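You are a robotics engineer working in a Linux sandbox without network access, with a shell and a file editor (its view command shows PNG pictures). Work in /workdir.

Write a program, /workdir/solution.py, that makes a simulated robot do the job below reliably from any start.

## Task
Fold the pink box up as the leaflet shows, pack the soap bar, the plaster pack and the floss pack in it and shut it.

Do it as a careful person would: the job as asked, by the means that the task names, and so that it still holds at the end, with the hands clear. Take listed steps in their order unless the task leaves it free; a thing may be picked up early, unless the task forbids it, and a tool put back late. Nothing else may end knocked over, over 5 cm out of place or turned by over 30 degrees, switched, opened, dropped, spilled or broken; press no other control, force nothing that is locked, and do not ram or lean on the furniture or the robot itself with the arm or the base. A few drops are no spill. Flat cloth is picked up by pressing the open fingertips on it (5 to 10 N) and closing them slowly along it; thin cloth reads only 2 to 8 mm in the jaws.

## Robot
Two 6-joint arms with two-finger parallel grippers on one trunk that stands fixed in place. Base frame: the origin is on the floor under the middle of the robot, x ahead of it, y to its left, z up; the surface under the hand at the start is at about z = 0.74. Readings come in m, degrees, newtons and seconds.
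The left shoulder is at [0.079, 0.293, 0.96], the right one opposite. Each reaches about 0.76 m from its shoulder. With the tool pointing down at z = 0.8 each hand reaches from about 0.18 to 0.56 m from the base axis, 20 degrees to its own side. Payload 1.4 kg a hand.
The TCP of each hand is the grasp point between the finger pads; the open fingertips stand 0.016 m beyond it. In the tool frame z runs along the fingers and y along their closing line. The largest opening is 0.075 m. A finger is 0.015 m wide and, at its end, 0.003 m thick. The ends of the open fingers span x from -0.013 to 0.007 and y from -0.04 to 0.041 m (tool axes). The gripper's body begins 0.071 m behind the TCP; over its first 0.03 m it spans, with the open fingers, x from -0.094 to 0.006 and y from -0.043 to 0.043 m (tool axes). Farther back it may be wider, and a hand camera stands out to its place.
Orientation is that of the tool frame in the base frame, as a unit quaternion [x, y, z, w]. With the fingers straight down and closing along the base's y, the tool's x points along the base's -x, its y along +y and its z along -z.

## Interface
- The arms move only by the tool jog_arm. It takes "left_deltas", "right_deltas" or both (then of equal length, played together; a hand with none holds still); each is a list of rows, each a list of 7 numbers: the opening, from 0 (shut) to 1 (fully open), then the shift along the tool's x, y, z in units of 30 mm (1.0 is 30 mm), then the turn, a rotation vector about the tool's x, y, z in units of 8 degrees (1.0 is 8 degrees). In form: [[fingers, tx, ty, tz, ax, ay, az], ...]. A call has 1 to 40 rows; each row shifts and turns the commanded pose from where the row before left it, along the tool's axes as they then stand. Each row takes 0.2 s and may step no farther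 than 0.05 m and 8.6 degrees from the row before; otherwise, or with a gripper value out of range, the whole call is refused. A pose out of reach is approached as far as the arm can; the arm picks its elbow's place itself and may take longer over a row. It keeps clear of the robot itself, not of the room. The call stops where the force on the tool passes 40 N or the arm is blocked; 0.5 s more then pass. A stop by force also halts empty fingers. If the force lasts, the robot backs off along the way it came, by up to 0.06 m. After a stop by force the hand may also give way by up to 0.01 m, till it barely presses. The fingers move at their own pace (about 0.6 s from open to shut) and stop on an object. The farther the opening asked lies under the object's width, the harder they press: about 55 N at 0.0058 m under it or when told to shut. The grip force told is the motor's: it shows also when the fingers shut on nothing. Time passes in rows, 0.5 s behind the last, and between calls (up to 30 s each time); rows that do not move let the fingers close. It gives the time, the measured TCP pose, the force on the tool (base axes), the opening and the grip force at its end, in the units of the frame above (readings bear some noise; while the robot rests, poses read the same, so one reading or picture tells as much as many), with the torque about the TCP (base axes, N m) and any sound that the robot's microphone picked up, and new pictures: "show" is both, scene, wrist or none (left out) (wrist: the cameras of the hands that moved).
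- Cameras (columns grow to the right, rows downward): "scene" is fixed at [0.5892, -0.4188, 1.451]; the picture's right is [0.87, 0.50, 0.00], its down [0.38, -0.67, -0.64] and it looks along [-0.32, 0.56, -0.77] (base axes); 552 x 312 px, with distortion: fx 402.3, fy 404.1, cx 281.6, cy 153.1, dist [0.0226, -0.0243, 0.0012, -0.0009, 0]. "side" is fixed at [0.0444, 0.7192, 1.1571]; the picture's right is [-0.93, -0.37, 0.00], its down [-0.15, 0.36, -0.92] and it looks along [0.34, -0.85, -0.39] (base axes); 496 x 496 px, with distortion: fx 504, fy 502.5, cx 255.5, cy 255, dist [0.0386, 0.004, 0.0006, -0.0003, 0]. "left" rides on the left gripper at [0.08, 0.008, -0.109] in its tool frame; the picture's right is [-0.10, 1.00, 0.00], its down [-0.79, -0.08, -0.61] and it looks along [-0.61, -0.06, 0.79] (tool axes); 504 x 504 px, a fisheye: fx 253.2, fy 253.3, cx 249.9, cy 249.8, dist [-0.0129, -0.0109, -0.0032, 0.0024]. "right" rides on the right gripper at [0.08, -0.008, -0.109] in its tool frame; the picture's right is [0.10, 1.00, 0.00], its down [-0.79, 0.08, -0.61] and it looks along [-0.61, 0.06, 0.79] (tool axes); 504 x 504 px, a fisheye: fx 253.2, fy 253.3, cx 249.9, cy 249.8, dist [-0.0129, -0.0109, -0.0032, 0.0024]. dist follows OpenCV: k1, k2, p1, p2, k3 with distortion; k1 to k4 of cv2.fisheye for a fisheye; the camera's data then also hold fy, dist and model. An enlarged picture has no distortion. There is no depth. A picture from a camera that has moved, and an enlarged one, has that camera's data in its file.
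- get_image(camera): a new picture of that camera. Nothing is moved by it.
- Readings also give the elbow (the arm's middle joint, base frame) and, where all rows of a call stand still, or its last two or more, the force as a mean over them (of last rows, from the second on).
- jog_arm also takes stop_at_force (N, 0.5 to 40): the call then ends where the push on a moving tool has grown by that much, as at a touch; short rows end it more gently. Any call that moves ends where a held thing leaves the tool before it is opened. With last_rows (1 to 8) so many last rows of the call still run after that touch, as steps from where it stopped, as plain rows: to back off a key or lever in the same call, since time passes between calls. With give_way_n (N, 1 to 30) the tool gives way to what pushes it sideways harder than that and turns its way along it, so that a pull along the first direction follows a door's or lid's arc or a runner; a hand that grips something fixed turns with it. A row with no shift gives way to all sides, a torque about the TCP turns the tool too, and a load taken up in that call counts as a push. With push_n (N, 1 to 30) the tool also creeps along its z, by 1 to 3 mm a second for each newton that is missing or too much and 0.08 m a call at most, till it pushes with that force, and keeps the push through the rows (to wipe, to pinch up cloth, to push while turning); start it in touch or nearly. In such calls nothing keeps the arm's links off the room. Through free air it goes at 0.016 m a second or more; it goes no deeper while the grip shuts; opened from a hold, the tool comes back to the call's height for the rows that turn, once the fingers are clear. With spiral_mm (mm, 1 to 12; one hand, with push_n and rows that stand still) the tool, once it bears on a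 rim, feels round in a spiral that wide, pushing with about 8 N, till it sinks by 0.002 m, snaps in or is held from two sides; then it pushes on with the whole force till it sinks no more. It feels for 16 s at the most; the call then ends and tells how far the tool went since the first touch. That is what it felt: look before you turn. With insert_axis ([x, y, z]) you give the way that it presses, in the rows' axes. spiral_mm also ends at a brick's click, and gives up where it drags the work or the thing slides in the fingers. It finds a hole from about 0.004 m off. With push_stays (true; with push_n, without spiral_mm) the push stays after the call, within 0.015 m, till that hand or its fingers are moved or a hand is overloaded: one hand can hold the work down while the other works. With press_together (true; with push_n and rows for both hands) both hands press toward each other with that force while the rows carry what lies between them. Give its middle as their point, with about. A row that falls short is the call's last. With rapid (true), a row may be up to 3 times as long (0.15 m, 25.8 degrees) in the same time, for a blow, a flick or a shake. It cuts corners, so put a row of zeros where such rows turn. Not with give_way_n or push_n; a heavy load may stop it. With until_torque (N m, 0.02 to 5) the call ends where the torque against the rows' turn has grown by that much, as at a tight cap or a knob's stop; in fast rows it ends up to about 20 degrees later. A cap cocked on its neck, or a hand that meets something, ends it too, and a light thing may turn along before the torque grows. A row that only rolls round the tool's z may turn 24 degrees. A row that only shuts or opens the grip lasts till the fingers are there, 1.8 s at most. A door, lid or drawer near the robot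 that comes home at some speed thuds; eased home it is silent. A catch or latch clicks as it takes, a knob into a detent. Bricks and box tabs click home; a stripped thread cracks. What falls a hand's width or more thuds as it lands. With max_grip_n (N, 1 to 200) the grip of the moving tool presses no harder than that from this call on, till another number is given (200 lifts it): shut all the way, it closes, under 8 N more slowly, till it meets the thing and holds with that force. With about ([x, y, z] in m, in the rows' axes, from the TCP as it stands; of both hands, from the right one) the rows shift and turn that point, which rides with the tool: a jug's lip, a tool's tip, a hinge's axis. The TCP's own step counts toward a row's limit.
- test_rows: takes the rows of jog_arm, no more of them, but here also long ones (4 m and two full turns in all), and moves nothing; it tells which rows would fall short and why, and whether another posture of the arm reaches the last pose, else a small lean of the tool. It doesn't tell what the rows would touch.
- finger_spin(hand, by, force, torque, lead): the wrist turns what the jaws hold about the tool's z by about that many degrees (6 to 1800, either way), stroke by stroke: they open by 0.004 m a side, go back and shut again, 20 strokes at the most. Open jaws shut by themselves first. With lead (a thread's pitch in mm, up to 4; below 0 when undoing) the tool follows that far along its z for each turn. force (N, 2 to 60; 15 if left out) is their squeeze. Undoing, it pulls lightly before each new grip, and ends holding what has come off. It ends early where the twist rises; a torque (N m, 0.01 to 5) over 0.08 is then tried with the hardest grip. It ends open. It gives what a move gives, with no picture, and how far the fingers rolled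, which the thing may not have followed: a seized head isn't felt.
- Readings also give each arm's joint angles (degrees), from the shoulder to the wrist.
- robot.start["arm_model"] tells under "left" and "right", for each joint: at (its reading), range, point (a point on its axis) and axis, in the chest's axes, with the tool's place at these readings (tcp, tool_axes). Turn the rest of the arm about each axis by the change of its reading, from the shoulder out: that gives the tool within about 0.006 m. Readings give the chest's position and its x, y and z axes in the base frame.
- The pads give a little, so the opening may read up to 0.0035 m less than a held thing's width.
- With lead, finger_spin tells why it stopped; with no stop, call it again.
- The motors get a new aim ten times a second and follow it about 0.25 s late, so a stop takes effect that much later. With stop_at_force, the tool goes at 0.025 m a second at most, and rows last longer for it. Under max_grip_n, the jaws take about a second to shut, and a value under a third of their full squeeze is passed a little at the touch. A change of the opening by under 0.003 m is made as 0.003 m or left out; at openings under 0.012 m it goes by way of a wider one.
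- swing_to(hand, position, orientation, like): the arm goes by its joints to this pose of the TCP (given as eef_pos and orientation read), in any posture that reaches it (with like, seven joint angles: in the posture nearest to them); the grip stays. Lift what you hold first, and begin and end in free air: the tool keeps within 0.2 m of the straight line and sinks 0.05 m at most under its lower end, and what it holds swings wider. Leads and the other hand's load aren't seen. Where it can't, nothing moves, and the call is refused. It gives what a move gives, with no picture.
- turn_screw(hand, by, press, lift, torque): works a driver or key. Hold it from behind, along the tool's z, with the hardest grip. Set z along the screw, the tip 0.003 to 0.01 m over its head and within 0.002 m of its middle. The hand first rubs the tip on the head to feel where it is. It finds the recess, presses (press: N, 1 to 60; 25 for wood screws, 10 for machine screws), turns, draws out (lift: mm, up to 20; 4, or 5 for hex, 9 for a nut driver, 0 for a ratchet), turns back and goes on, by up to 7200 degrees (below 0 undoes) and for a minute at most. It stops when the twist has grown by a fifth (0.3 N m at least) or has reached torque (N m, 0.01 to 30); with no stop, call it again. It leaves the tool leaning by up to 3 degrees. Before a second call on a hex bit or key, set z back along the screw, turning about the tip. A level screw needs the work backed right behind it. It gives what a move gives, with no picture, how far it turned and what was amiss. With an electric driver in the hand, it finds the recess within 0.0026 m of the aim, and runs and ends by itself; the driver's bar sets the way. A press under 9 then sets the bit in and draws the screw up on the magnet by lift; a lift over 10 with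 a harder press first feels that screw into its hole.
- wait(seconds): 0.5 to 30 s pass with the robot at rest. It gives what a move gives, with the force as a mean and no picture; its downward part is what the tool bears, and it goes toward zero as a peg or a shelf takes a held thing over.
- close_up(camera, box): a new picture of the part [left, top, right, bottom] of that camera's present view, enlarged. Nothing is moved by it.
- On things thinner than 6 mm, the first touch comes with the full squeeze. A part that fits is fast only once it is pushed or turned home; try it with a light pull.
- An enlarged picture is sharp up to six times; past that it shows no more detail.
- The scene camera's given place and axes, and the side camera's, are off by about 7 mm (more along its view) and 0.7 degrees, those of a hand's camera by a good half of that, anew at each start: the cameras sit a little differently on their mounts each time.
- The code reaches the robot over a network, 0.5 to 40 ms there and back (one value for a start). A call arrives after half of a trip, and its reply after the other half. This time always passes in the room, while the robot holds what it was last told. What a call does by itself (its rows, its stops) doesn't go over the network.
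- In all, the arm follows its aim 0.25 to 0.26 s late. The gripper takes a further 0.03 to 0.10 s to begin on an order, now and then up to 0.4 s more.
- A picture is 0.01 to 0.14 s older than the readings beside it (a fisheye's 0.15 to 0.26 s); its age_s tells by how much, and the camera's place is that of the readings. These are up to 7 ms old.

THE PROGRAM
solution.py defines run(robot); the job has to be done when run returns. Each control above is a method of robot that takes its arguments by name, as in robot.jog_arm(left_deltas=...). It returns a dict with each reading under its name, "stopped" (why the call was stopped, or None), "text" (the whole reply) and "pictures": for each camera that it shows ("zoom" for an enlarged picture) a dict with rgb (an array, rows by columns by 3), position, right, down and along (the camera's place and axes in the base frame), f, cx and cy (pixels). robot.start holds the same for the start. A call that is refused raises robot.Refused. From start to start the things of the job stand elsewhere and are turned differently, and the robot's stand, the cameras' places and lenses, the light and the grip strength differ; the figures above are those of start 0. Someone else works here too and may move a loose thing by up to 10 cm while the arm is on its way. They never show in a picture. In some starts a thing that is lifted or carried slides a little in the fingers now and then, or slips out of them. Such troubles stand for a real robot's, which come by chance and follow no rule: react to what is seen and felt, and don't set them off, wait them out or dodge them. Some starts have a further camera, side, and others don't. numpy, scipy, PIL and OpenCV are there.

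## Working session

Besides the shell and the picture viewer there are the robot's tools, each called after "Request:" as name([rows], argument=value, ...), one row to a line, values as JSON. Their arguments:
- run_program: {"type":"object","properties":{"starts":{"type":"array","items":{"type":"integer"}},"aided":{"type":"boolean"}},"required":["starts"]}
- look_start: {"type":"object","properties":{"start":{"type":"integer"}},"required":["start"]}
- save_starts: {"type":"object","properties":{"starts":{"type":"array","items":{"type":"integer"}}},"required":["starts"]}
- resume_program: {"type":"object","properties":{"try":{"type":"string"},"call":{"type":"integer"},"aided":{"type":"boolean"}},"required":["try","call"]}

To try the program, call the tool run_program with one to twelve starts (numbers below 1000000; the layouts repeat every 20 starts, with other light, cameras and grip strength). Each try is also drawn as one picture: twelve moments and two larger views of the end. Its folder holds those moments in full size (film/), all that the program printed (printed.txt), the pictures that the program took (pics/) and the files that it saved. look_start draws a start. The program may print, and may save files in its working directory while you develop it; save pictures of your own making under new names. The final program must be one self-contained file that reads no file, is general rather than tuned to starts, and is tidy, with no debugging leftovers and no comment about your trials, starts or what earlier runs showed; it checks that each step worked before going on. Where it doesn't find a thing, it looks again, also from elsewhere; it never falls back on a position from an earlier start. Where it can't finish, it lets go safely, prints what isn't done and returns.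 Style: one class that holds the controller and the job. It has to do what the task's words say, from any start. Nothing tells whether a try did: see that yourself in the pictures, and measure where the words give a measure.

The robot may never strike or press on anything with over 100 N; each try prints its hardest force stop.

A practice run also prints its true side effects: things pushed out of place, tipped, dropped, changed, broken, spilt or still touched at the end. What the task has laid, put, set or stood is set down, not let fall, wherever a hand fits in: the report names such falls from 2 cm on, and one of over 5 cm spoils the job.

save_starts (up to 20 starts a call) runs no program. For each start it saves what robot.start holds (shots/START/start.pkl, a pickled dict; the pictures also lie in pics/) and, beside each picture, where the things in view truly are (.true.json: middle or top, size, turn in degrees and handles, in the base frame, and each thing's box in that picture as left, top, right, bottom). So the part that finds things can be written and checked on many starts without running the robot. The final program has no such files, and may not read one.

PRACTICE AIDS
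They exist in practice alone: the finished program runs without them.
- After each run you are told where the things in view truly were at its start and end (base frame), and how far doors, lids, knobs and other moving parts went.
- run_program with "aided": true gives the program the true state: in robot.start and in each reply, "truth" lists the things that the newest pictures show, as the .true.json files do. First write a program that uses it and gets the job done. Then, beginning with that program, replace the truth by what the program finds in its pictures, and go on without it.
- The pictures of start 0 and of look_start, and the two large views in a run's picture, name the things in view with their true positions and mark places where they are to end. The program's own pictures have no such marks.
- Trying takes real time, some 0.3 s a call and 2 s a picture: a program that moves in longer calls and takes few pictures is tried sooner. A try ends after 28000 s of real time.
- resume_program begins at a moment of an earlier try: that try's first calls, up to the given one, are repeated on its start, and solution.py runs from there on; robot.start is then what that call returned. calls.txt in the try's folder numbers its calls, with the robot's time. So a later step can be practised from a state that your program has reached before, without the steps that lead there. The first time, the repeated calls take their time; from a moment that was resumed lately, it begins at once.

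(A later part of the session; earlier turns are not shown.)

```bash
cd /workdir; cat src/30_fold.py
```

```text
    # ---------------------------------------------------------------- folding

    def calibrate(self):
        """Show the blank to each hand's camera from the postures in which the hand will work."""
        views = [((20, 30, 105), 40, 15), ((0, 60, 55), 90, 25), ((-50, -20, 55), 90, 20), ((60, 0, 55), 80, 30), ((0, 40, 65), 0, 10)]
        for end in (1, -1):
            self.park(self.hand_at(end))
        for end in (1, -1):
            hand = self.hand_at(end)
            for number, ((x, y, z), yaw, lean) in enumerate(views):
                aims = [self.aim((x + out, end * y, z), stance(-end * yaw, lean), OPENING) for out in range(0, 100, 10)]
                aim = next((aim for aim in aims if self.leeway(aim, ROBOT_PLATE) > 14), aims[-1])
                self.travel(hand, aim._replace(pose=self.leaning(hand, aim.pose)), 60)
                picture = self.view(hand).picture
                if number < 3:
                    self.find_fingertips(hand, picture)
                self.look(hand, self.placed(hand, picture))
            self.park(hand)

    def press_on(self, hand, x, y, axes, force=21):
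        """Hold the card down on the table with the shut fingers."""
        point = np.array([x, y, 3])
        for share in (1, 0.75):
            self.travel(hand, self.aim(point - 55 * axes[:, 2], axes))
            self.look(hand)
            self.move(hand, [self.aim(point - 12 * axes[:, 2], axes)], 20)
            if self.move(hand, [self.aim(point, axes), self.aim(point, axes, force=-share * force * UP)], 10):
                return
        raise Failed(f"the {hand} hand cannot hold the card down")

    def pinch_lean(self, hand, name, edge, yaw, width, least=0):
        """The least lean with which the hand can pinch up this edge; None if there is none."""
        outward = crease_of(name)[1]
        outer, inside = round(outward @ turn(UP, yaw) @ Y), edge + (4 - width) * outward + 3 * UP
        for lean in range(least, 40, 5):
            aims = [self.aim(inside + (8, 0, up), stance(yaw, lean, outer * roll), width, -outer) for roll, up in ((-3, 18), (-3, -10), (32, 0))]
            if self.within_reach(hand, aims):
                return lean
        return None

    def pinch_lift(self, hand, name, edge, yaw, width, least_lean):
        """Pinch a lying panel's edge against a fingertip pressed on the card, and roll the hand to lift it."""
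        outward = crease_of(name)[1]
        outer, beyond = round(outward @ turn(UP, yaw) @ Y), edge + 4 * outward
        inside, lean = beyond - width * outward + 3 * UP, self.pinch_lean(hand, name, edge, yaw, width, least_lean)
        if lean is None:
            raise Failed(f"the {name} is out of reach")
        level = stance(yaw, lean, -outer * 2.8)
        self.travel(hand, self.aim(beyond + 14 * UP, level, width, outer))
        self.look(hand)
        poised = self.aim(beyond + 7 * UP, level, width, outer)
        self.move(hand, [poised])
        self.settle(hand, poised)
        for down in [slant * X - UP for slant in (0, 0.15, 0.3, 0.4)]:
            landed = self.aim(inside, level, width, -outer, 20 * down, -6 * UP)
            if self.clear_of_robot(hand, landed):
                break
        if self.move(hand, [self.aim(beyond, level, width, outer, -3 * UP), landed], 6):
            width = self.jaws(hand, 2, 24 if name.endswith("side") and self.angle(name) > 5.5 else 17)
            inside = np.r_[self.fingertip(hand, -outer)[:2], 3]
            for roll, seconds in ((11, 2.5), (21, 2), (29, 1)):
                rolled = self.aim(inside, stance(yaw, lean, outer * roll), width, -outer, 24 * down, 4 * UP)
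                if hand not in self.adrift and self.width(hand) > 25 and self.move(hand, [rolled._replace(width=2)], 10):
                    self.wait(seconds)
        self.let_go(hand, self.width(hand) + 14, 0, 40)

    def folded(self, name, point):
        """Where a point of the flat blank now is in the box frame."""
        return carry(np.linalg.inv(box_frame(self.state)) @ panel_poses(self.state)[0][name], np.multiply(point, MM)) / MM

    def start_fold(self, hand, names, edge, yaw, width, least_lean=0):
        """Pinch up the lying panels, of which the last bears the edge, until the edge stays off the table."""
        outer = round(crease_of(names[-1])[1] @ turn(UP, yaw) @ Y)
        for _ in range(6):
            if self.folded(names[-1], edge)[2] <= 13.5:
                self.pinch_lift(hand, names[-1], edge, yaw, width, least_lean)
                for name in names:
                    self.expect(name, self.angle(name) + 8 / len(names), 10 / len(names))
                self.unsettle(3, 1)
                self.travel(hand, self.aim(edge + 55 * UP, stance(yaw, 22), OPENING, outer), 50)
                self.look(hand)
        if self.folded(names[-1], edge)[2] <= 13.5:
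            raise Failed(f"the {names[-1]} does not come off the table")

    def overfold(self, hand, name):
        """Push a started panel over past upright with the pad of the outer finger, so that its crease sets."""
        fold = FOLDS[name]
        edge = np.array(fold.edge)
        point, outward = crease_of(name)
        length = (edge - point) @ outward
        hinge = edge - length * outward
        outer = round(outward @ turn(UP, fold.yaw) @ Y)
        axes = stance(fold.yaw, self.pinch_lean(hand, name, *fold[1:5]) or fold.lean)

        def place(angle):
            c, s = polar(angle)
            if angle <= 90:
                return hinge + (1.5 + length * c) * outward + max(length * s - 9, 3) * UP
            return hinge + ((length - 9) * c + 1.5 * s) * outward + (1.5 + (length - 9) * s - 1.5 * c) * UP

        def pad(angle, clear=0.0, push=0.0):
            c, s = polar(angle)
            preload = np.clip((70 - angle) / 30, 0, 1)
            force = push * (c * UP - s * outward - preload * (c * outward + s * UP))
            return self.aim(place(angle) + clear * outward, axes, length + 14, outer, force)

        self.travel(hand, pad(self.angle(name), 9))
        self.look(hand)
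        self.move(hand, [pad(angle, 0, 4) for angle in np.linspace(self.angle(name), 70, 4)], 6)
        push = 4.0
        for angle in np.r_[np.arange(80, fold.top, 10), fold.top, fold.top]:
            self.move(hand, [pad(angle, 0, push)], 8)
            c, s = polar(angle)
            lag = (place(angle) - self.fingertip(hand, outer)) @ (c * UP - s * outward)
            push = np.clip(push + 0.12 * lag, 2, 12)
        self.wait(4)
        self.move(hand, [pad(angle) for angle in np.linspace(fold.top, fold.rest, 4)] + [pad(fold.rest, 16)], 8)
        self.expect(name, fold.rest, 6)

    def crease(self, name):
        """Fold a side, a wing or the flap up from the table, while the other hand holds the card down."""
        fold = FOLDS[name]
        pusher, holder = self.hand_at(fold.end), self.hand_at(-fold.end)
        for allowance in (20, 8):
            if self.angle(name) < fold.least:
                self.park(holder)
                self.start_fold(pusher, [name], np.array(fold.edge), fold.yaw, fold.width)
                self.press_on(holder, *fold.hold, stance(*fold.axes))
                self.overfold(pusher, name)
                self.ease(holder, 0, 50)
                self.inspect(pusher, name, fold.rest)
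                self.park(holder)
            if self.angle(name) < fold.least - allowance:
                raise Failed(f"the {name} does not stay up")

    def on_side(self, side, along, height):
        """The point of a side wall's plane at this height."""
        c, s = polar(self.angle(SIDE[side] + " side"))
        return np.array([side * (86.5 + (height - 1.5) * c / s), along, height])

    def grip_wall(self, hand, point, axes, force=25, width=36):
        """Take a standing wall between the fingers."""
        self.travel(hand, self.aim(point - 40 * axes[:, 2], axes, width))
        self.look(hand)
        self.move(hand, [self.aim(point, axes, width)], 15)
        self.settle(hand, self.aim(point, axes, width), 1.5 * MM)
        if np.linalg.norm(self.fingertip(hand) - point) > 12 or self.jaws(hand, 0, force) < 0.8:
            raise Failed("the wall is not between the fingers")

    def side_grip(self, side, end, along, lean, height):
        """The point and the tool axes with which the hand at that end grips a side."""
        return self.on_side(side, end * along, height), stance(-end * 90, lean, -end * side * (88 - self.angle(SIDE[side] + " side")))

    def hold_upright(self, hand, side, along, axes, force=15):
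        """Grip a side so that it stands square, and press the box onto the table by it."""
        point = np.array([side * 86.5, along, 23])
        self.grip_wall(hand, point, axes, 40, 52)
        self.move(hand, [self.aim(point, axes, force=-force * UP)], 8)

    def let_go(self, hand, width=36, back=45, rise=0):
        """Stop pressing, open the fingers and draw them back along their length."""
        self.ease(hand)
        self.jaws(hand, width)
        self.ease(hand, rise, back)

    def sliding(self, place, aim):
        """The aim, carried along with the box on its way to a place (x, y, yaw)."""
        start = box_frame(self.state)
        change = place - self.state[[0, 1, 3]]
        change[2] = wrapped(change[2])
        path = []
        for share in np.linspace(0, 1, 7):
            x, y, yaw = self.state[[0, 1, 3]] + share * change
            motion = box_frame([x, y, self.state[2], yaw, self.state[HANDED]]) @ np.linalg.inv(start)
            path.append(Aim(motion @ aim.pose, aim.width, [(force, carry(motion, point)) for force, point in aim.pushes]))
        return path

    def shift_box(self, side, place):
        """Slide the box to a place by a side that stands."""
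        def room(choice):
            hand, (point, axes) = self.hand_at(choice[1]), self.side_grip(side, choice[1], 10, choice[0], 29)
            path = self.sliding(place, self.aim(point - 45 * axes[:, 2], axes))[::3]
            return min(20, self.leeway(self.aim(point, axes, 36), lid), *(self.joint_room(hand, self.reach(hand, aim.pose)) for aim in path))

        lid = self.points_on(("lid", "far wing", "near wing", "flap"))
        lean, end = max(product((10, 20, 30), (-1, 1)), key=room)
        hand, (point, axes) = self.hand_at(end), self.side_grip(side, end, 10, lean, 29)
        self.park(self.hand_at(-end))
        self.grip_wall(hand, point, axes)
        self.move(hand, self.sliding(place, self.aim(point + 2 * UP, axes)), 12)
        self.state[[0, 1, 3]] = place
        self.move(hand, [self.aim(point, axes)])
        self.unsettle(4, 2)
        self.let_go(hand)
        self.look(hand)
        return hand

    def drag_blank(self, place):
        """Slide the flat blank to a place with two fingertips on its base."""
        hand, point, axes = self.hands_for(self.state)[0], np.array([0, 0, 3]), stance(0, 24)
        pull = 4 * box_frame(self.state)[:3, :3].T @ unit([*(place[:2] - self.state[:2]), 0])
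        self.travel(hand, self.aim(point + 15 * UP, axes, 70))
        self.move(hand, [self.aim(point, axes, 70, force=-12 * UP)], 6)
        self.move(hand, self.sliding(place, self.aim(point, axes, 70, force=pull - 12 * UP)), 10)
        self.state[[0, 1, 3]] = *carry(self.tool(hand), TIP * MM)[:2], place[2]
        self.unsettle(6, 5)
        self.ease(hand, 90)
        self.look(hand)
        return hand

    def fold_sides(self):
        """Begin with the side that is within reach; the box is then slid by it to where the other is."""
        def first_side():
            return max((1, -1), key=lambda side: (self.angle(SIDE[side] + " side") > 10, side * (0.36 - self.state[0])))

        name = SIDE[first_side()] + " side"
        fold = FOLDS[name]
        if self.angle(name) < 10 and not self.pinch_lean(self.hand_at(-1), name, fold.edge + 15 * X, fold.yaw, fold.width, fold.lean):
            self.make_room("blank", 0)
        first = first_side()
        self.crease(SIDE[first] + " side")
        self.make_room(SIDE[-first] + " side", first)
        self.crease(SIDE[-first] + " side")

    def fold_ear(self, side, end):
        """Sweep an ear inward past square with the shut fingers, while the other hand holds its wall."""
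        name = f"{SIDE[side]} {END[end]} ear"
        sweeper, holder = self.hand_at(end), self.hand_at(-end)
        hinge, axes = self.on_side(side, end * 78.3, 27), stance(-end * 90, 37)

        def tip(angle, clear, push=0.0):
            c, s = polar(angle)
            along, ahead = np.array([-side * s, end * c, 0]), np.array([-side * c, -end * s, 0])
            return self.aim(hinge + 38 * along - clear * ahead, axes, force=push * ahead)

        self.travel(sweeper, tip(self.angle(name), 22), 80)
        self.grip_wall(holder, *self.side_grip(side, -end, 45, 34, 28))
        self.move(sweeper, [tip(angle, 6, 1.5) for angle in np.r_[np.arange(self.angle(name), 145, 20), 152]], 8)
        self.wait(3)
        if gap(self.tool(sweeper), tip(152, 6).pose)[0] > 15 * MM:
            raise Failed(f"the {name} does not give way")
        self.move(sweeper, [tip(135, 8), tip(110, 12)], 10)
        self.ease(sweeper, 55)
        self.let_go(holder)
        self.inspect(sweeper, name, 92)

    def fold_ears(self):
        self.make_room("front", 1)
        for side, end in product((1, -1), (1, -1)):
            name = f"{SIDE[side]} {END[end]} ear"
            if self.angle(name) < 70:
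                self.fold_ear(side, end)
            if self.angle(name) < 70:
                raise Failed(f"the {name} does not stay in")

    def at_front(self, finger, x, row):
        y, z, lean, roll, width, ahead, up = row
        return self.aim((x, y, z), stance(0, lean, roll), width, finger, ahead * Y + up * UP)

    def trace(self, hand, finger, x, path):
        """Lead a fingertip through a table of places in a plane across the front wall."""
        rows = [[np.interp(place, range(len(path)), column) for column in np.transpose(path)] for place in np.arange(0, len(path) - 0.9, 0.5)]
        self.follow(hand, [self.at_front(finger, x, row) for row in rows])

    def hook_inner_wall(self, hand, x=-18):
        """Get under the inner wall's edge and push it over, leaning on the edge so that the front wall stays low."""
        edge = self.folded("inner wall", (x, -184.2, 0))[1]
        scoop = stance(0, 0, 40)
        start = self.aim((x, edge - 10, 5), scoop)
        self.travel(hand, start, 70)
        self.settle(hand, start)
        self.move(hand, [self.aim((x, edge - 8, 2), scoop, force=-UP), self.aim((x, edge + 11, 3), scoop, force=Y)], 6)
        self.trace(hand, 1, x, HOOK)
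        self.wait(2)
        self.move(hand, [self.aim((x, y, z), stance(0, 0, -15)) for y, z in ((-125, 66), (-155, 70), (-165, 100))], 10)
        for name, degrees in (("near side", 91), ("front wall", 15), ("wall top", 1)):
            self.expect(name, degrees, 2)
        self.inspect(hand, "inner wall", 54)
        if self.angle("inner wall") < 35:
            raise Failed("the inner wall has not come over")

    def roll_front(self, hand, x=-58):
        """Keep the front wall up with one finger, and press the inner wall over the ears with the other."""
        y, z, _, roll = RAISE[0][:4]
        self.move(hand, [self.aim((x, y - 20, z + up), stance(0, 0, roll), OPENING, -1) for up in (70, 5)])
        self.trace(hand, -1, x, RAISE)
        self.move(hand, [self.at_front(-1, x, row) for row in PRESS], 6)
        for ahead, down in ((0, 13), (-2, 16), (1, 19), (-4, 22), (2, 24), (-5, 25), (2, 26), (-5, 26)):
            height = self.fingertip(hand, 1)[2]
            if height < 38 or not self.move(hand, [self.at_front(-1, x, (-83, height - 4, 0, 6, 36, ahead, -down))], 6):
                break
        for name, degrees in (("near side", 83), ("front wall", 60), ("wall top", 20), ("inner wall", 80)):
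            self.expect(name, degrees, 10)
        if self.fingertip(hand, 1)[2] < 42:
            self.trace(hand, -1, x, SQUEEZE)
        if self.width(hand) > 25:
            self.let_go(hand, OPENING, 60)
            raise Failed("the inner wall does not go down over the ears")

    def lock_front(self, hand, x=-60):
        """Squeeze the rolled wall square and bear on its ridge with the palm until both tabs click home."""
        def bear(force, width):
            pose = self.aim((x, -83, 23), stance(0, -27), width, -1).pose
            aim = Aim(pose, width, [(-force * UP, carry(pose, [-0.09, 0, -0.065]))])
            return self.insist(hand, aim)

        self.clicks = 0
        for width in (9.3, 9.1, 9.5, 8.7, 9.2, 9.8, 8.3, 9.3):
            self.jaws(hand, 15)
            if not bear(10, 15) or self.fingertip(hand)[2] > 42:
                break
            self.jaws(hand, width)
            for force in (24, 29):
                if self.clicks < 2 and bear(force, width) and self.reading[hand + "_grip_force"] < 30:
                    self.wait(2)
            bear(10, width)
            if self.clicks >= 2:
                break
        self.jaws(hand, 18)
        self.let_go(hand, OPENING, 60)
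        if self.clicks < 2:
            raise Failed("the inner wall's tabs do not click into the base")
        for name, degrees in (("front wall", 89.5), ("wall top", 81), ("inner wall", 98.5), ("far side", 88.8), ("near side", 88.8),
                              ("far front ear", 89.6), ("near front ear", 89.6)):
            self.expect(name, degrees, 0.7)
        self.unsettle(4, 3)
        self.look(hand)

    def fold_front(self):
        roller, holder = self.hand_at(-1), self.hand_at(1)
        self.make_room("front", 1)
        self.start_fold(roller, ["wall top", "inner wall"], np.array([15, -184.2, 0]), 0, 69, 12)
        self.hold_upright(holder, -1, 41, stance(-90, 34, -4.5), 20)
        if self.angle("inner wall") < 35:
            self.hook_inner_wall(roller)
        self.roll_front(roller)
        self.let_go(holder)
        self.lock_front(roller)
```

```bash
cd /workdir; cat src/45_pack.py src/50_job.py src/40_lid.py
```

```text
    # ---------------------------------------------------------------- packing

    def in_slot(self, name, lean, height, force=None):
        """Aim over a thing's place in the box; the hand leans less than it is asked to where its camera needs the room."""
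        while lean > 8 and self.leeway(self.aim((*SLOTS[name], 7), stance(0, lean)), ROBOT_PLATE) < 9:
            lean -= 4
        return self.aim((*SLOTS[name], height), stance(0, lean), force=force)

    def in_box(self, name):
        """Where a thing lies in the box frame: x and y (mm), and the degrees by which it lies askew."""
        x, y, _ = carry(np.linalg.inv(box_frame(self.state)), self.top_of(name).mean(0)) / MM
        return np.array([x, y, np.degrees(wrapped(self.goods[name][2] - self.state[3], np.pi))])

    def is_inside(self, name):
        return np.abs(self.in_box(name)[:2]).max() < 65

    def agape(self, name):
        return GOODS[name][1] + (12 if self.is_inside(name) else 23)

    def plan_grasp(self, name, place, obstacles, margin):
        """A hand, its turn against the thing and its lean with which the thing can be taken at this place and set in the box."""
        for lean, hand in product((20, 15, 25, 30), self.hands_for(place)):
            out = np.r_[unit(place[:2] - self.foot(hand)), 0]
            facing = np.pi * (out @ exp_turn(UP * place[2]) @ X < 0)
            for turned in (facing, facing + np.pi):
                aims = [self.over_good(place + out * margin * MM, place[2] + turned + np.radians(skewed), lean, height, self.agape(name))
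                        for height in (4, 72, 38, 100, 125, 150) for skewed in (-margin / 2, margin / 2)]
                if (self.within_reach(hand, aims[:4] + [self.in_slot(name, lean, height) for height in (7, 72)])
                        and min(self.leeway(aim, obstacles) for aim in aims) > 2 + margin / 3):
                    return hand, turned, lean
        return None

    def handy_place(self, name, obstacles):
        """The nearest place to which a thing can be slid so that a hand can take it."""
        start, low = self.goods[name], obstacles[obstacles[:, 2] < self.state[2] + 0.04, :2]
        moves = np.array(list(product(np.arange(-150, 46, 15) * MM, np.arange(-180, 181, 30) * MM, np.radians([0, 20, -20, 40, -40, 60, -60]))))
        for move in sorted(moves, key=lambda move: np.linalg.norm(move * (0.7, 1, 0.1))):
            tops = [self.top_of(name, start + share * move) for share in (0.3, 0.55, 0.8, 1)]
            if (min(np.linalg.norm(top[:, None, :2] - low, axis=-1).min() for top in tops) > 12 * MM
                    and tops[-1][:, 0].max() < self.row_end + 5 * MM and self.plan_grasp(name, start + move, obstacles, 15)):
                return start + move
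        raise Failed(f"there is no place at which the {name} could be taken")

    def bring_within_reach(self):
        """Slide those things nearer that could not be taken where they lie once the lid is up."""
        for name in sorted(self.goods, key=lambda name: abs(self.goods[name][1] - self.state[1])):
            for _ in range(3):
                lying, self.state[FOLD["back wall"]] = self.state[FOLD["back wall"]], np.radians(45)
                obstacles, self.state[FOLD["back wall"]] = self.obstacles(name), lying
                if self.plan_grasp(name, self.goods[name], obstacles, 5) is None:
                    self.drag(name, self.handy_place(name, obstacles))

    def grasp(self, name, hand, turned, lean):
        """Take a thing across its width. Returns whether the fingers hold it."""
        def over(height, width):
            return self.over_good(self.goods[name], self.goods[name][2] + turned, lean, height + 3 * self.is_inside(name), width)

        self.go_over(hand, over(72, OPENING))
        if not self.sight(hand, name, self.is_inside(name)):
            return False
        high, above, down = (over(height, self.agape(name)) for height in (66, 30, 4))
        if not self.within_reach(hand, [high, above, down]):
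            return False
        self.move(hand, [high, above], 20)
        self.settle(hand, above, 1.5 * MM)
        self.move(hand, [down], 8)
        self.settle(hand, down, 1.5 * MM)
        if gap(self.tool(hand), down.pose)[0] < 8 * MM and abs(self.jaws(hand, 0, 10) - GOODS[name][1] - 2) < 9:
            self.carried = hand, down._replace(width=0)
            return True
        self.jaws(hand, down.width)
        self.ease(hand, 70)
        return False

    def carry_path(self, name, hand, turned, lean):
        """The lowest way from where a thing is held to over its place in the box that keeps the hand off the lid."""
        place, box, obstacles = self.goods[name], box_frame(self.state), self.obstacles(name)
        yaw, end = place[2] + turned, self.in_slot(name, lean, 72)
        twist = wrapped(np.arctan2(box[1, 0], box[0, 0]) - yaw)
        ways = [[self.over_good(place, yaw, lean, 72, 0),
                 self.over_good(place[:2] - max(self.in_box(name)[1] - level, 0) * MM * box[:2, 1], yaw + share * twist, lean, height, 0)]
                for height, level, share in product((72, 95), (40, 10), (0.2, 0, 0.4))]
        for way in ways + [[self.over_good(place, yaw, lean, height, 0) for height in (72, 210)] + [self.in_slot(name, lean, 210)]]:
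            with suppress(Failed):
                poses = [self.leaning(hand, aim.pose) for aim in way] + [end.pose]
                passed = [Aim(between(a, b, part), 50, ()) for a, b in zip(poses, poses[1:]) for part in np.linspace(0.1, 1, 10)]
                if min(self.leeway(aim, obstacles) for aim in passed) > (8 if len(way) == 2 else 0) and self.within_reach(hand, passed[2::3]):
                    return [Aim(pose, 0, ()) for pose in poses]
        raise Failed(f"there is no free way to carry the {name}")

    def put_in(self, name, hand, turned, lean):
        """Carry the held thing over the far side, set it down in the box and see where it has come to lie."""
        width = self.width(hand)
        if self.move(hand, self.carry_path(name, hand, turned, lean), 20) and self.width(hand) > width - 6:
            self.look(hand)
            over = self.in_slot(name, lean, 35)
            if self.move(hand, [self.in_slot(name, lean, 66), over], 12):
                self.settle(hand, over, 1.5 * MM)
                self.move(hand, [self.in_slot(name, lean, 7, force=-1.5 * UP)], 6)
        held = self.width(hand) > width - 6
        self.jaws(hand, width + 8)
        self.carried = None
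        self.goods[name] = np.r_[carry(self.tool(hand), TIP * MM)[:2], self.state[3]]
        here = Aim(self.tool(hand), width + 8, ())
        self.move(hand, [self.adapted(hand, aim) for aim in (drawn_back(here, 0, 3), drawn_back(here, 0, 75), drawn_back(here, 0, 90)._replace(width=OPENING))], 15)
        self.sight(hand, name, held and self.is_inside(name))

    def pack_good(self, name):
        """Put a thing in the box. Where it comes to lie off its place, it is taken up again, twice at the most."""
        corrections = 0
        for _ in range(10):
            obstacles = self.obstacles(name)
            plan = self.plan_grasp(name, self.goods[name], obstacles, 0)
            if self.is_inside(name):
                if plan is None or corrections == 2 or (np.abs(self.in_box(name) - (*SLOTS[name], 0)) < (6, 9, 12)).all():
                    self.packed[name] = self.goods.pop(name)
                    return
                corrections += 1
            if plan is None:
                self.drag(name, self.handy_place(name, obstacles))
            elif self.grasp(name, *plan):
                self.put_in(name, *plan)
        raise Failed(f"the {name} cannot be packed")

    def pack(self):
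        self.keep_site()
        for name in sorted(self.goods, key=lambda name: abs(self.goods[name][1] - self.state[1])):
            self.pack_good(name)

    # ---------------------------------------------------------------- the job

    def set_up(self):
        self.find_blank()
        self.calibrate()
        self.survey()

    def back_off(self):
        """Set down what is carried, let go of the box and park the hands."""
        if self.carried:
            (hand, aim), self.carried = self.carried, None
            self.travel(hand, aim, 72)
        for hand in HANDS:
            self.let_go(hand, self.width(hand) + 15)
        for hand in HANDS:
            self.park(hand, 200)

    def attempt(self, step, creases, tries=5):
        """Do a step, and after a mishap find the box again and begin the step anew. Returns whether it got done."""
        for number in range(tries + 1):
            try:
                if number:
                    self.back_off()
                if number == tries:
                    break
                if number and step != self.set_up:
                    self.find_box(creases)
                step()
                return True
            except (Failed, self.robot.Refused) as trouble:
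                print(f"Mishap: {trouble}.")
        return False

    def steps(self):
        """The steps of the job, each with the groups of creases that a mishap in it may leave at unknown angles."""
        sides, ears, wings = ([[name] for name in CREASES if name.endswith(kind)] for kind in ("side", "ear", ("wing", "flap")))
        lid = [["back wall", "lid"], ["flap"]]
        return [("find the box and the things", self.set_up, []),
                ("fold the sides up", self.fold_sides, sides),
                ("fold the ears in", self.fold_ears, ears),
                ("roll the front wall", self.fold_front, [["front wall", "inner wall"]]),
                ("crease the lid's wings and flap", self.fold_lid, wings),
                ("raise the back wall", self.raise_back, lid),
                ("pack the things", self.pack, lid),
                ("shut the lid", self.shut, lid)]

    def do_job(self):
        steps = self.steps()
        for number, (_, step, creases) in enumerate(steps):
            if not self.attempt(step, creases):
                print("Not done:", "; ".join(words for words, _, _ in steps[number:]) + ".")
                return
        print("The box is folded, packed and shut.")


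def run(robot):
    BoxPacker(robot).do_job()

    def fold_lid(self):
        for stage, names in (("far wing", ("flap", "far wing")), ("near wing", ("near wing",))):
            if any(self.angle(name) < FOLDS[name].least for name in names):
                self.make_room(stage, 1)
                for name in names:
                    self.crease(name)

    def lift_lid(self, hand, top=60):
        """Take the flap and swing the lid and the back wall up by it, so that a finger fits under them."""
        flap = self.angle("flap")

        def grip(angle):
            (c, s), (cf, sf) = polar(angle), polar(angle + flap)
            return np.array([0, 81.6 + 202 * c + 17 * cf, 1.5 + 202 * s + 17 * sf]), stance(0, 20, angle + flap - 90)

        def held(angle, pull):
            c, s = polar(angle)
            return self.aim(*grip(angle), force=pull * np.array([0, c - s, s + c]))

        self.grip_wall(hand, *grip(0), 25, 30)
        self.move(hand, [held(angle, 1.5) for angle in np.linspace(5, top, 8)], 12)
        self.wait(4)
        self.move(hand, [held(angle, 0) for angle in np.linspace(top, 0.65 * (top - 20), 4)], 12)
        self.let_go(hand, 30, 35)
        self.expect("back wall", 0.65 * (top - 25), 6)
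        self.expect("lid", 0, 3)

    def behind_lid(self, angle, radius, width, push=0.0, roll=-68):
        """Aim that sets the upper fingertip behind the lid, at an angle and a radius about the back wall's crease."""
        c, s = polar(angle)
        point = np.array([0, 81.6 + radius * c + 3 * s, 1.5 + radius * s - 3 * c])
        return self.aim(point, stance(0, 10, roll), width, -1, push * np.array([0, -s, 0.5 * c]))

    def raise_back(self):
        """Stand the back wall up, with the lid on it, while the other hand holds the base down."""
        lifter, holder = self.hand_at(1), self.hand_at(-1)
        self.make_room("packing", 1)
        self.bring_within_reach()
        self.park(lifter)
        self.press_on(holder, 0, 15, stance(90, 33), 18)
        self.lift_lid(lifter)
        self.travel(lifter, self.behind_lid(14, 255, 26), 150)
        path = (14, 178), (30, 178), (46, 170), (48, 110), (52, 72)
        self.move(lifter, [self.behind_lid(angle, radius, 26) for angle, radius in path], 12)
        self.follow(lifter, [self.behind_lid(angle, 66, 26, 3) for angle in (65, 78, 88, 92)])
        self.wait(5)
        self.move(lifter, [self.behind_lid(angle, radius, 26) for angle, radius in ((85, 66), (60, 68), (40, 85), (20, 255))], 15)
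        self.expect("lid", 2, 5)
        self.ease(holder, 70)
        self.inspect(holder, "back wall", 43)
        if self.angle("back wall") < 28:
            raise Failed("the back wall does not stay up")

    def over_lid(self, lid, push=0.0, width=60):
        """Aim that backs the back wall with one fingertip and holds the lid that far above level with the other."""
        c, s = polar(lid)
        lower = np.array([0, 84.6, 44])
        roll = lid + np.degrees(np.arcsin((3 + 6.5 * c - 3 * s) / width))
        return self.aim(lower, stance(0, 10, -roll), width, 1, -push * Y, 2.3 * np.array([0, -s, -c]))

    def on_flap(self, lid, flap, clear=0.0):
        """A point outside the flap, and the way into it there, with the lid that far above level."""
        c, s = polar(flap - lid)
        inward = np.array([0, s, -c])
        hinge = np.array([0, 81.6, 50.5]) + 152.9 * np.array([0, -1, 1]) * np.r_[0, polar(lid)]
        return hinge + 30 * np.array([0, -c, -s]) - (2.5 + clear) * inward, inward

    def hold_ridge(self, hand):
        """Lay the shut fingers across the front wall's ridge and press the box onto the table by it."""
        axes = stance(0, 10, 62)
        self.travel(hand, self.aim((0, -105, 85), axes))
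        self.look(hand)
        above = self.aim((0, -67, 61), axes)
        self.move(hand, [above])
        self.settle(hand, above, 1.5 * MM)
        self.move(hand, [self.aim((0, -66, 53), axes, force=-down * UP) for down in (2, 9)], 8)
        if self.fingertip(hand)[2] < 42:
            raise Failed("the hand has missed the front wall's ridge")

    def lower_lid(self, closer, tucker):
        """Bring the lid over with its wings inside the sides, while the other hand holds the box."""
        self.hold_ridge(tucker)
        self.travel(closer, self.behind_lid(20, 255, 26), 190)
        self.move(closer, [self.behind_lid(angle, radius, 26) for angle, radius in ((30, 150), (40, 90), (50, 70))], 15)
        self.follow(closer, [self.behind_lid(angle, 66, 26, 2.5) for angle in (65, 78, 90)])
        self.follow(closer, [self.over_lid(lid, 1, width) for lid, width in ((64, 40), (60, 60), (52, 60), (45, 60), (38, 60), (31, 60), (24, 60))])
        self.move(closer, [self.over_lid(24, 0.5)], 6)
        self.ease(tucker, 5, 55)

    def tuck_flap(self, closer, tucker):
        """Fold the flap in past square while the lid comes down, so that it enters behind the inner wall."""
        tuck = stance(0, 10, 35)
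        self.move(tucker, [self.aim((0, -118, 105), tuck)])
        point, inward = self.on_flap(24, 60, 8)
        self.move(tucker, [self.aim(point, tuck)])
        backed, offset = self.fingertip(closer, 1)[1], np.zeros(3)
        for lid, flap, push in ((24, 70, 1), (23, 84, 2), (22, 98, 3), (21, 110, 3.5), (17, 109, 3.5), (13.5, 106, 3.5)):
            point, inward = self.on_flap(lid, flap, -0.8 * push)
            self.move_both({tucker: [self.aim(point + offset, tuck, force=push * unit(inward + Y))], closer: [self.over_lid(lid, 0.4 * push)]}, 5)
            point[1] += self.fingertip(closer, 1)[1] - backed
            offset = np.clip(offset + 0.7 * (point - self.fingertip(tucker)), -15, 15)
        self.move_both({tucker: [self.aim(point + (0, -14, 2), tuck)], closer: [self.over_lid(9, 0)]}, 5)

    def press_home(self, closer, tucker):
        top = stance(0, 10, 30)
        self.move(tucker, [self.aim((0, -100, 100), top), self.aim((0, -43, 95), top)])
        self.move_both({tucker: [self.aim((0, -46, 70), top, force=-2 * UP), self.aim((0, -48, 52), top, force=-9 * UP)],
                        closer: [self.over_lid(6), self.over_lid(1)]}, 6)
        self.wait(5)
        height = self.fingertip(tucker)[2]
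        self.ease(closer, 60)
        self.ease(tucker, 50)
        if height > 56:
            raise Failed("the lid does not go down")

    def shut(self):
        closer, tucker = self.hand_at(1), self.hand_at(-1)
        self.keep_site()
        self.park(closer)
        self.lower_lid(closer, tucker)
        self.tuck_flap(closer, tucker)
        self.press_home(closer, tucker)
        self.park(closer)
        for name, degrees in (("back wall", 88), ("flap", 86), ("far wing", 91), ("near wing", 91)):
            self.expect(name, degrees, 3)
        self.travel(tucker, self.aim((-20, -90, 110), stance(0, 15, 20), OPENING))
        self.wait(3)
        self.inspect(tucker, "lid", 93)
        self.park(tucker)
        if self.angle("back wall") + self.angle("lid") < 172:
            raise Failed("the lid does not stay shut")
```

```bash
cd /workdir; cat src/25_find.py
```

```text
    # ---------------------------------------------------------------- finding things

    def match_box(self, views, middle, yaws, span):
        def faces_at(yaw):
            shape = self.state[:SHAPE].copy()
            shape[BOX] = *middle, yaw
            return box_faces(shape)

        return match("box", views, faces_at, middle, yaws, span, 0.4, 4 * MM)

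    def search_blank(self, views):
        """Place (x, y, yaw) of the flat blank anywhere before the robot, and its score."""
        middle, yaws = np.array([0.38, 0, TABLE]), np.radians(np.arange(-90, 270, 4))
        return best_match(self.match_box(views, middle, yaws, 0.32), middle, yaws, 4 * MM)

    def search_box(self, views):
        """Take the box to stand at the place near its last one that fits the views best."""
        for span, turns in ((0.12, np.arange(-36, 37, 6)), (0.03, np.arange(-6, 7, 3))):
            middle, yaws = self.state[:3].copy(), self.state[3] + np.radians(turns)
            self.state[[0, 1, 3]] = best_match(self.match_box(views, middle, yaws, span), middle, yaws, 4 * MM)[0]
        self.unsettle(8, 4)

    def search_good(self, name, views, near=None, span=0.12):
        """Place (x, y, yaw) of a thing to pack, anywhere or near a place, and its score."""
        height = self.state[2] + GOODS[name][2] * MM * (1 if name == "floss pack" else 0.5)
        place, span = (np.array([0.5, 0, 0]), 0.45) if near is None else (near, span)
        for step, turns in ((3 * MM, np.arange(-90, 90, 10)), (2 * MM, np.arange(-12, 13, 4)), (MM, np.arange(-4, 5))):
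            middle, yaws = np.r_[place[:2], height], place[2] + np.radians(turns)
            scores = match(name, views, lambda yaw: block_faces(name, (*middle[:2], yaw), self.state[2]), middle, yaws, span, 0.07, step)
            (place, score), span = best_match(scores, middle, yaws, step), 0.03 if step > 2 * MM else 0.01
        return place, score

    def find_blank(self):
        """Find the flat blank in all cameras' pictures, and take the side on which its lid lies."""
        self.state[2], self.state[HANDED] = TABLE, 1
        for hand in HANDS:
            self.park(hand)
        place, score = self.search_blank([self.view(name) for name in ("scene", *HANDS)])
        if score < 0.8:
            raise Failed("the flat pink box is not in sight")
        self.state[[0, 1, 3]], self.state[HANDED] = place, np.sign(np.cos(place[2]))

    def find_box(self, groups):
        """Find the box again from above with both hands' cameras, and see how these groups of its creases stand."""
        for end, along in ((-1, -90), (1, 170)):
            hand, (x, y, _) = self.hand_at(end), carry(box_frame(self.state), along * MM * Y)
            pose = self.leaning(hand, frame([max(x, 0.3) + 0.05, y, self.state[2] + 0.24], stance(0, 5)))
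            self.travel(hand, Aim(pose, OPENING, ()), 200)
        pictures = {hand: self.view(hand).picture for hand in HANDS}
        self.search_box([self.placed(*pair) for pair in pictures.items()])
        for _ in range(2):
            for names in groups:
                self.choose_angles(names, [self.placed(*pair) for pair in pictures.items()])
            self.unsettle(3, 1.5)
            for pair in pictures.items():
                self.fit_picture(*pair)
        miss = min(misfit(self.placed(*pair), self.state).sum() for pair in pictures.items())
        self.unsettle(2, 1)
        for hand in HANDS:
            self.park(hand, 200)
        if miss > 0.15:
            raise Failed("the box is not in sight")

    def look_down(self, hand, x, y):
        """A view of the table around a place from above."""
        pose = self.leaning(hand, frame([x - 0.1, y, self.state[2] + 0.24], stance(0, 10)))
        self.travel(hand, Aim(pose, OPENING, ()), 200)
        return self.look(hand)

    def find_goods(self, names):
        """Look the table over with both hands' cameras for these things."""
        for x, spots in ((0.48, (0.22, 0.02)), (0.56, (0.32, 0.12)), (0.4, (0.32, 0.1))):
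            views = []
            for hand, side in zip(HANDS, (1, -1)):
                views += [self.look_down(hand, x, side * y) for y in spots]
                self.park(hand, 200)
            found = {name: self.search_good(name, views) for name in names}
            self.goods.update({name: place for name, (place, score) in found.items() if score > 1.3})
            names = [name for name, (_, score) in found.items() if score <= 1.3]
            if not names:
                return
        raise Failed(f"the {names[0]} is not in sight")

    def find_table_edge(self):
        """The table's near edge is the last dark line across the picture before the box."""
        picture = self.view("scene").picture
        self.fit_picture("scene", picture)
        middle, cells, step = np.array([0.3, 0, self.state[2]]), 200, 2 * MM
        rgb = balanced(overhead(self.placed("scene", picture), middle, cells, step))
        pale, light = np.abs(rgb - 1).max(-1) < 0.15, rgb.mean(-1)
        drop = pale[4:-2] & pale[6:] & (light[:-6] < 0.85 * light[4:-2]) & (light[:-6] > 0)
        places = middle[0] + (np.arange(len(drop)) - cells) * step
        lines = places[(drop.sum(1) > 50) & (places < self.state[0] - 0.08)]
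        self.table_edge = lines.max() if len(lines) else self.state[0] - 0.13

    def survey(self):
        self.find_table_edge()
        self.find_goods(list(GOODS))
        self.row_end = max(self.top_of(name)[:, 0].max() for name in GOODS)

    # ---------------------------------------------------------------- making room

    def top_of(self, name, place=None):
        """Points on the top of a thing to pack, where it lies or at another place."""
        x, y, yaw = self.goods[name] if place is None else place
        shares = np.linspace(-0.5, 0.5, 5)
        points = np.array(list(product(shares, shares, [1]))) * GOODS[name] * MM
        return carry(frame([x, y, self.state[2]], exp_turn(UP * yaw)), points)

    def points_on(self, panels):
        poses = panel_poses(self.state)[0]
        return np.vstack([carry(poses[name], GRIDS[name]) for name in panels])

    def obstacles(self, but):
        """Points on the robot's plate, on the box and on the things to pack, but for one."""
        tops = [self.top_of(name, place) for name, place in {**self.goods, **self.packed}.items() if name != but]
        return np.vstack([ROBOT_PLATE, self.points_on(CREASES), *tops])

    @staticmethod
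    def leeway(aim, points):
        """How far (mm) the points stay from the hand."""
        local, half = carry(np.linalg.inv(aim.pose), points) / MM, aim.width / 2
        blocks = [(-18, 7, half + 5, -1, 16), (-33, 7, half + 8, -18, -1), (-48, 7, half + 14, -30, -18), (-62, 7, half + 19, -42, -30),
                  (-94, 7, max(half + 24, 43), -86, -42), (-75, -13, 31, -190, -86), (-90, 5, 55, -250, -190), (-15, 110, 27, -141, -97)]
        return min(outside(local, (x0, -y, z0), (x1, y, z1)) for x0, x1, y, z0, z1 in blocks)

    def over_good(self, place, yaw, lean, height, width, force=None):
        """Aim that puts the fingertips at a height over a place on the table."""
        axes, point = stance(np.degrees(yaw), lean), np.r_[place[:2], self.state[2] + height * MM]
        return Aim(frame(point - axes @ TIP * MM, axes), width, () if force is None else [(force, point)])

    def foot(self, hand):
        return self.forward(hand, self.joints[hand])[1][0][:2]

    def hands_for(self, place):
        return sorted(HANDS, key=lambda hand: np.linalg.norm(place[:2] - self.foot(hand)))

    def go_over(self, hand, aim):
        """Bring one hand over the things to pack, with the other out of the way."""
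        self.park(HANDS[hand == "left"])
        self.travel(hand, aim)

    def sight(self, hand, name, sure=False):
        """Look at a thing from close by. Returns whether it lies where it was thought to; if that is sure, it is not searched for."""
        known = self.goods[name]
        place, score = self.search_good(name, [self.look(hand)], known, 0.03 if sure else 0.12)
        if score < 0.65:
            if not sure:
                self.park(hand, 200)
                self.find_goods([name])
            return sure
        place[2] = known[2] + wrapped(place[2] - known[2], np.pi / 2 if name == "floss pack" else np.pi)
        self.goods[name] = place
        return np.linalg.norm(place[:2] - known[:2]) < 12 * MM and abs(place[2] - known[2]) < 0.2

    def drag_path(self, hand, name, target):
        """Aims that slide a thing to the target with two fingertips on its top."""
        start, obstacles = self.goods[name], self.obstacles(name)
        way, out = target - start, start[:2] - self.foot(hand)
        push = 2.5 * np.r_[way[:2], 0] / max(np.linalg.norm(way[:2]), 0.03)

        def step(share, aside):
            yaw = np.arctan2(out[1], out[0]) + aside + (share - 0.2) * 1.35 * way[2]
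            for lean in range(20, 48, 3):
                aim = self.over_good(start + share * way, yaw, lean, GOODS[name][2], GOODS[name][1] - 14, push * (share > 0) - 7 * UP)
                if self.within_reach(hand, [aim, drawn_back(aim, -15), drawn_back(aim, -10, 15)]):
                    return aim if min(self.leeway(drawn_back(aim, 0, up), obstacles) for up in (0, 50, 100, 150)) > 4 else None
            return None

        for aside in np.radians([0, 20, -20, 40, -40, 60, -60]):
            path = [step(share, aside) for share in np.linspace(0, 1, 6)]
            if None not in path:
                return path
        raise Failed(f"the {name} is out of reach")

    def drag(self, name, target):
        """Slide a thing to the target (x, y, yaw); it is left alone if it is found to lie elsewhere than was thought."""
        hand = self.hands_for(self.goods[name])[0]
        self.go_over(hand, drawn_back(self.drag_path(hand, name, target)[0], 35, 25)._replace(width=OPENING))
        if self.sight(hand, name):
            path = self.drag_path(hand, name, target)
            self.move(hand, [drawn_back(path[0], 0, 10)], 15)
            self.settle(hand, drawn_back(path[0], 0, 10), 1.5 * MM)
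            self.move(hand, [drawn_back(path[0], 0)] + path, 8)
            self.goods[name] = np.r_[carry(self.tool(hand), TIP * MM)[:2], target[2]]
            self.ease(hand, 12)
            self.move(hand, [drawn_back(Aim(self.tool(hand), OPENING, ()), 30, 20)])
            self.sight(hand, name)
        return hand

    def standing_at(self, site):
        """The box's x, y and yaw in the room for a site, whose y counts toward the lid and whose yaw brings the lid nearer."""
        x, y, yaw = site
        return np.array([x, y, yaw] if self.state[HANDED] > 0 else [x, -y, np.pi - yaw])

    def room_at(self, place, stage, points):
        """How far (mm) the points are from the box's footprint at a place, and how much too near the robot it is."""
        box = box_frame([place[0], place[1], 0, place[2], self.state[HANDED]])
        local = carry(np.linalg.inv(box), points)[:, :2] / MM
        short = max(max(least, self.table_edge) - carry(box, np.r_[point, 0] * MM)[0] for point, least in stage.outposts)
        return min(outside(local, *corners) for corners in stage.footprint), max(short / MM, 0)

    def spare(self, name):
        """How far a thing can go back toward the end of the row."""
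        spare = self.row_end - self.top_of(name)[:, 0].max()
        return spare if spare > 15 * MM else 0

    def make_room(self, name, side):
        """Slide the box by a side (0: flat) to where a stage of the work has room, and first push back what lies in the way."""
        stage = STAGES[name]
        lined_up = np.vstack([self.top_of(good) + self.spare(good) * X for good in self.goods] + [np.full((1, 3), 9.0)])

        def cost(place):
            room, short = self.room_at(place, stage, lined_up)
            miss = place - self.standing_at((stage.x, stage.y, 0))
            miss[2] = wrapped(miss[2])
            return np.square([*(miss / (0.02, 0.025, 0.09)), max(14 - room, 0) / 4, short / 2]).sum()

        sites = product(stage.x + np.arange(-0.05, 0.061, 0.005), stage.y + np.arange(-0.03, 0.031, 0.015), np.radians(np.arange(-8, 11, 2)))
        best = min(map(self.standing_at, sites), key=cost)
        for good in list(self.goods):
            for _ in range(3):
                room = self.room_at(best, stage, self.top_of(good))[0]
                if room < 8 and self.spare(good):
                    self.park(self.drag(good, self.goods[good] + min(self.spare(good), (25 - room) * MM) * X))
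        for _ in range(2):
            if cost(self.state[[0, 1, 3]]) > cost(best) + 3:
                self.park(self.shift_box(side, best) if side else self.drag_blank(best))
        self.site = self.state[[0, 1, 3]]

    def keep_site(self):
        """Slide the box back if it has been moved off the place where it is packed and shut."""
        miss = self.state[[0, 1, 3]] - self.site
        if np.linalg.norm(miss[:2]) > 20 * MM or abs(wrapped(miss[2])) > np.radians(8):
            self.make_room("packing", 1)

    # ---------------------------------------------------------------- folding
```

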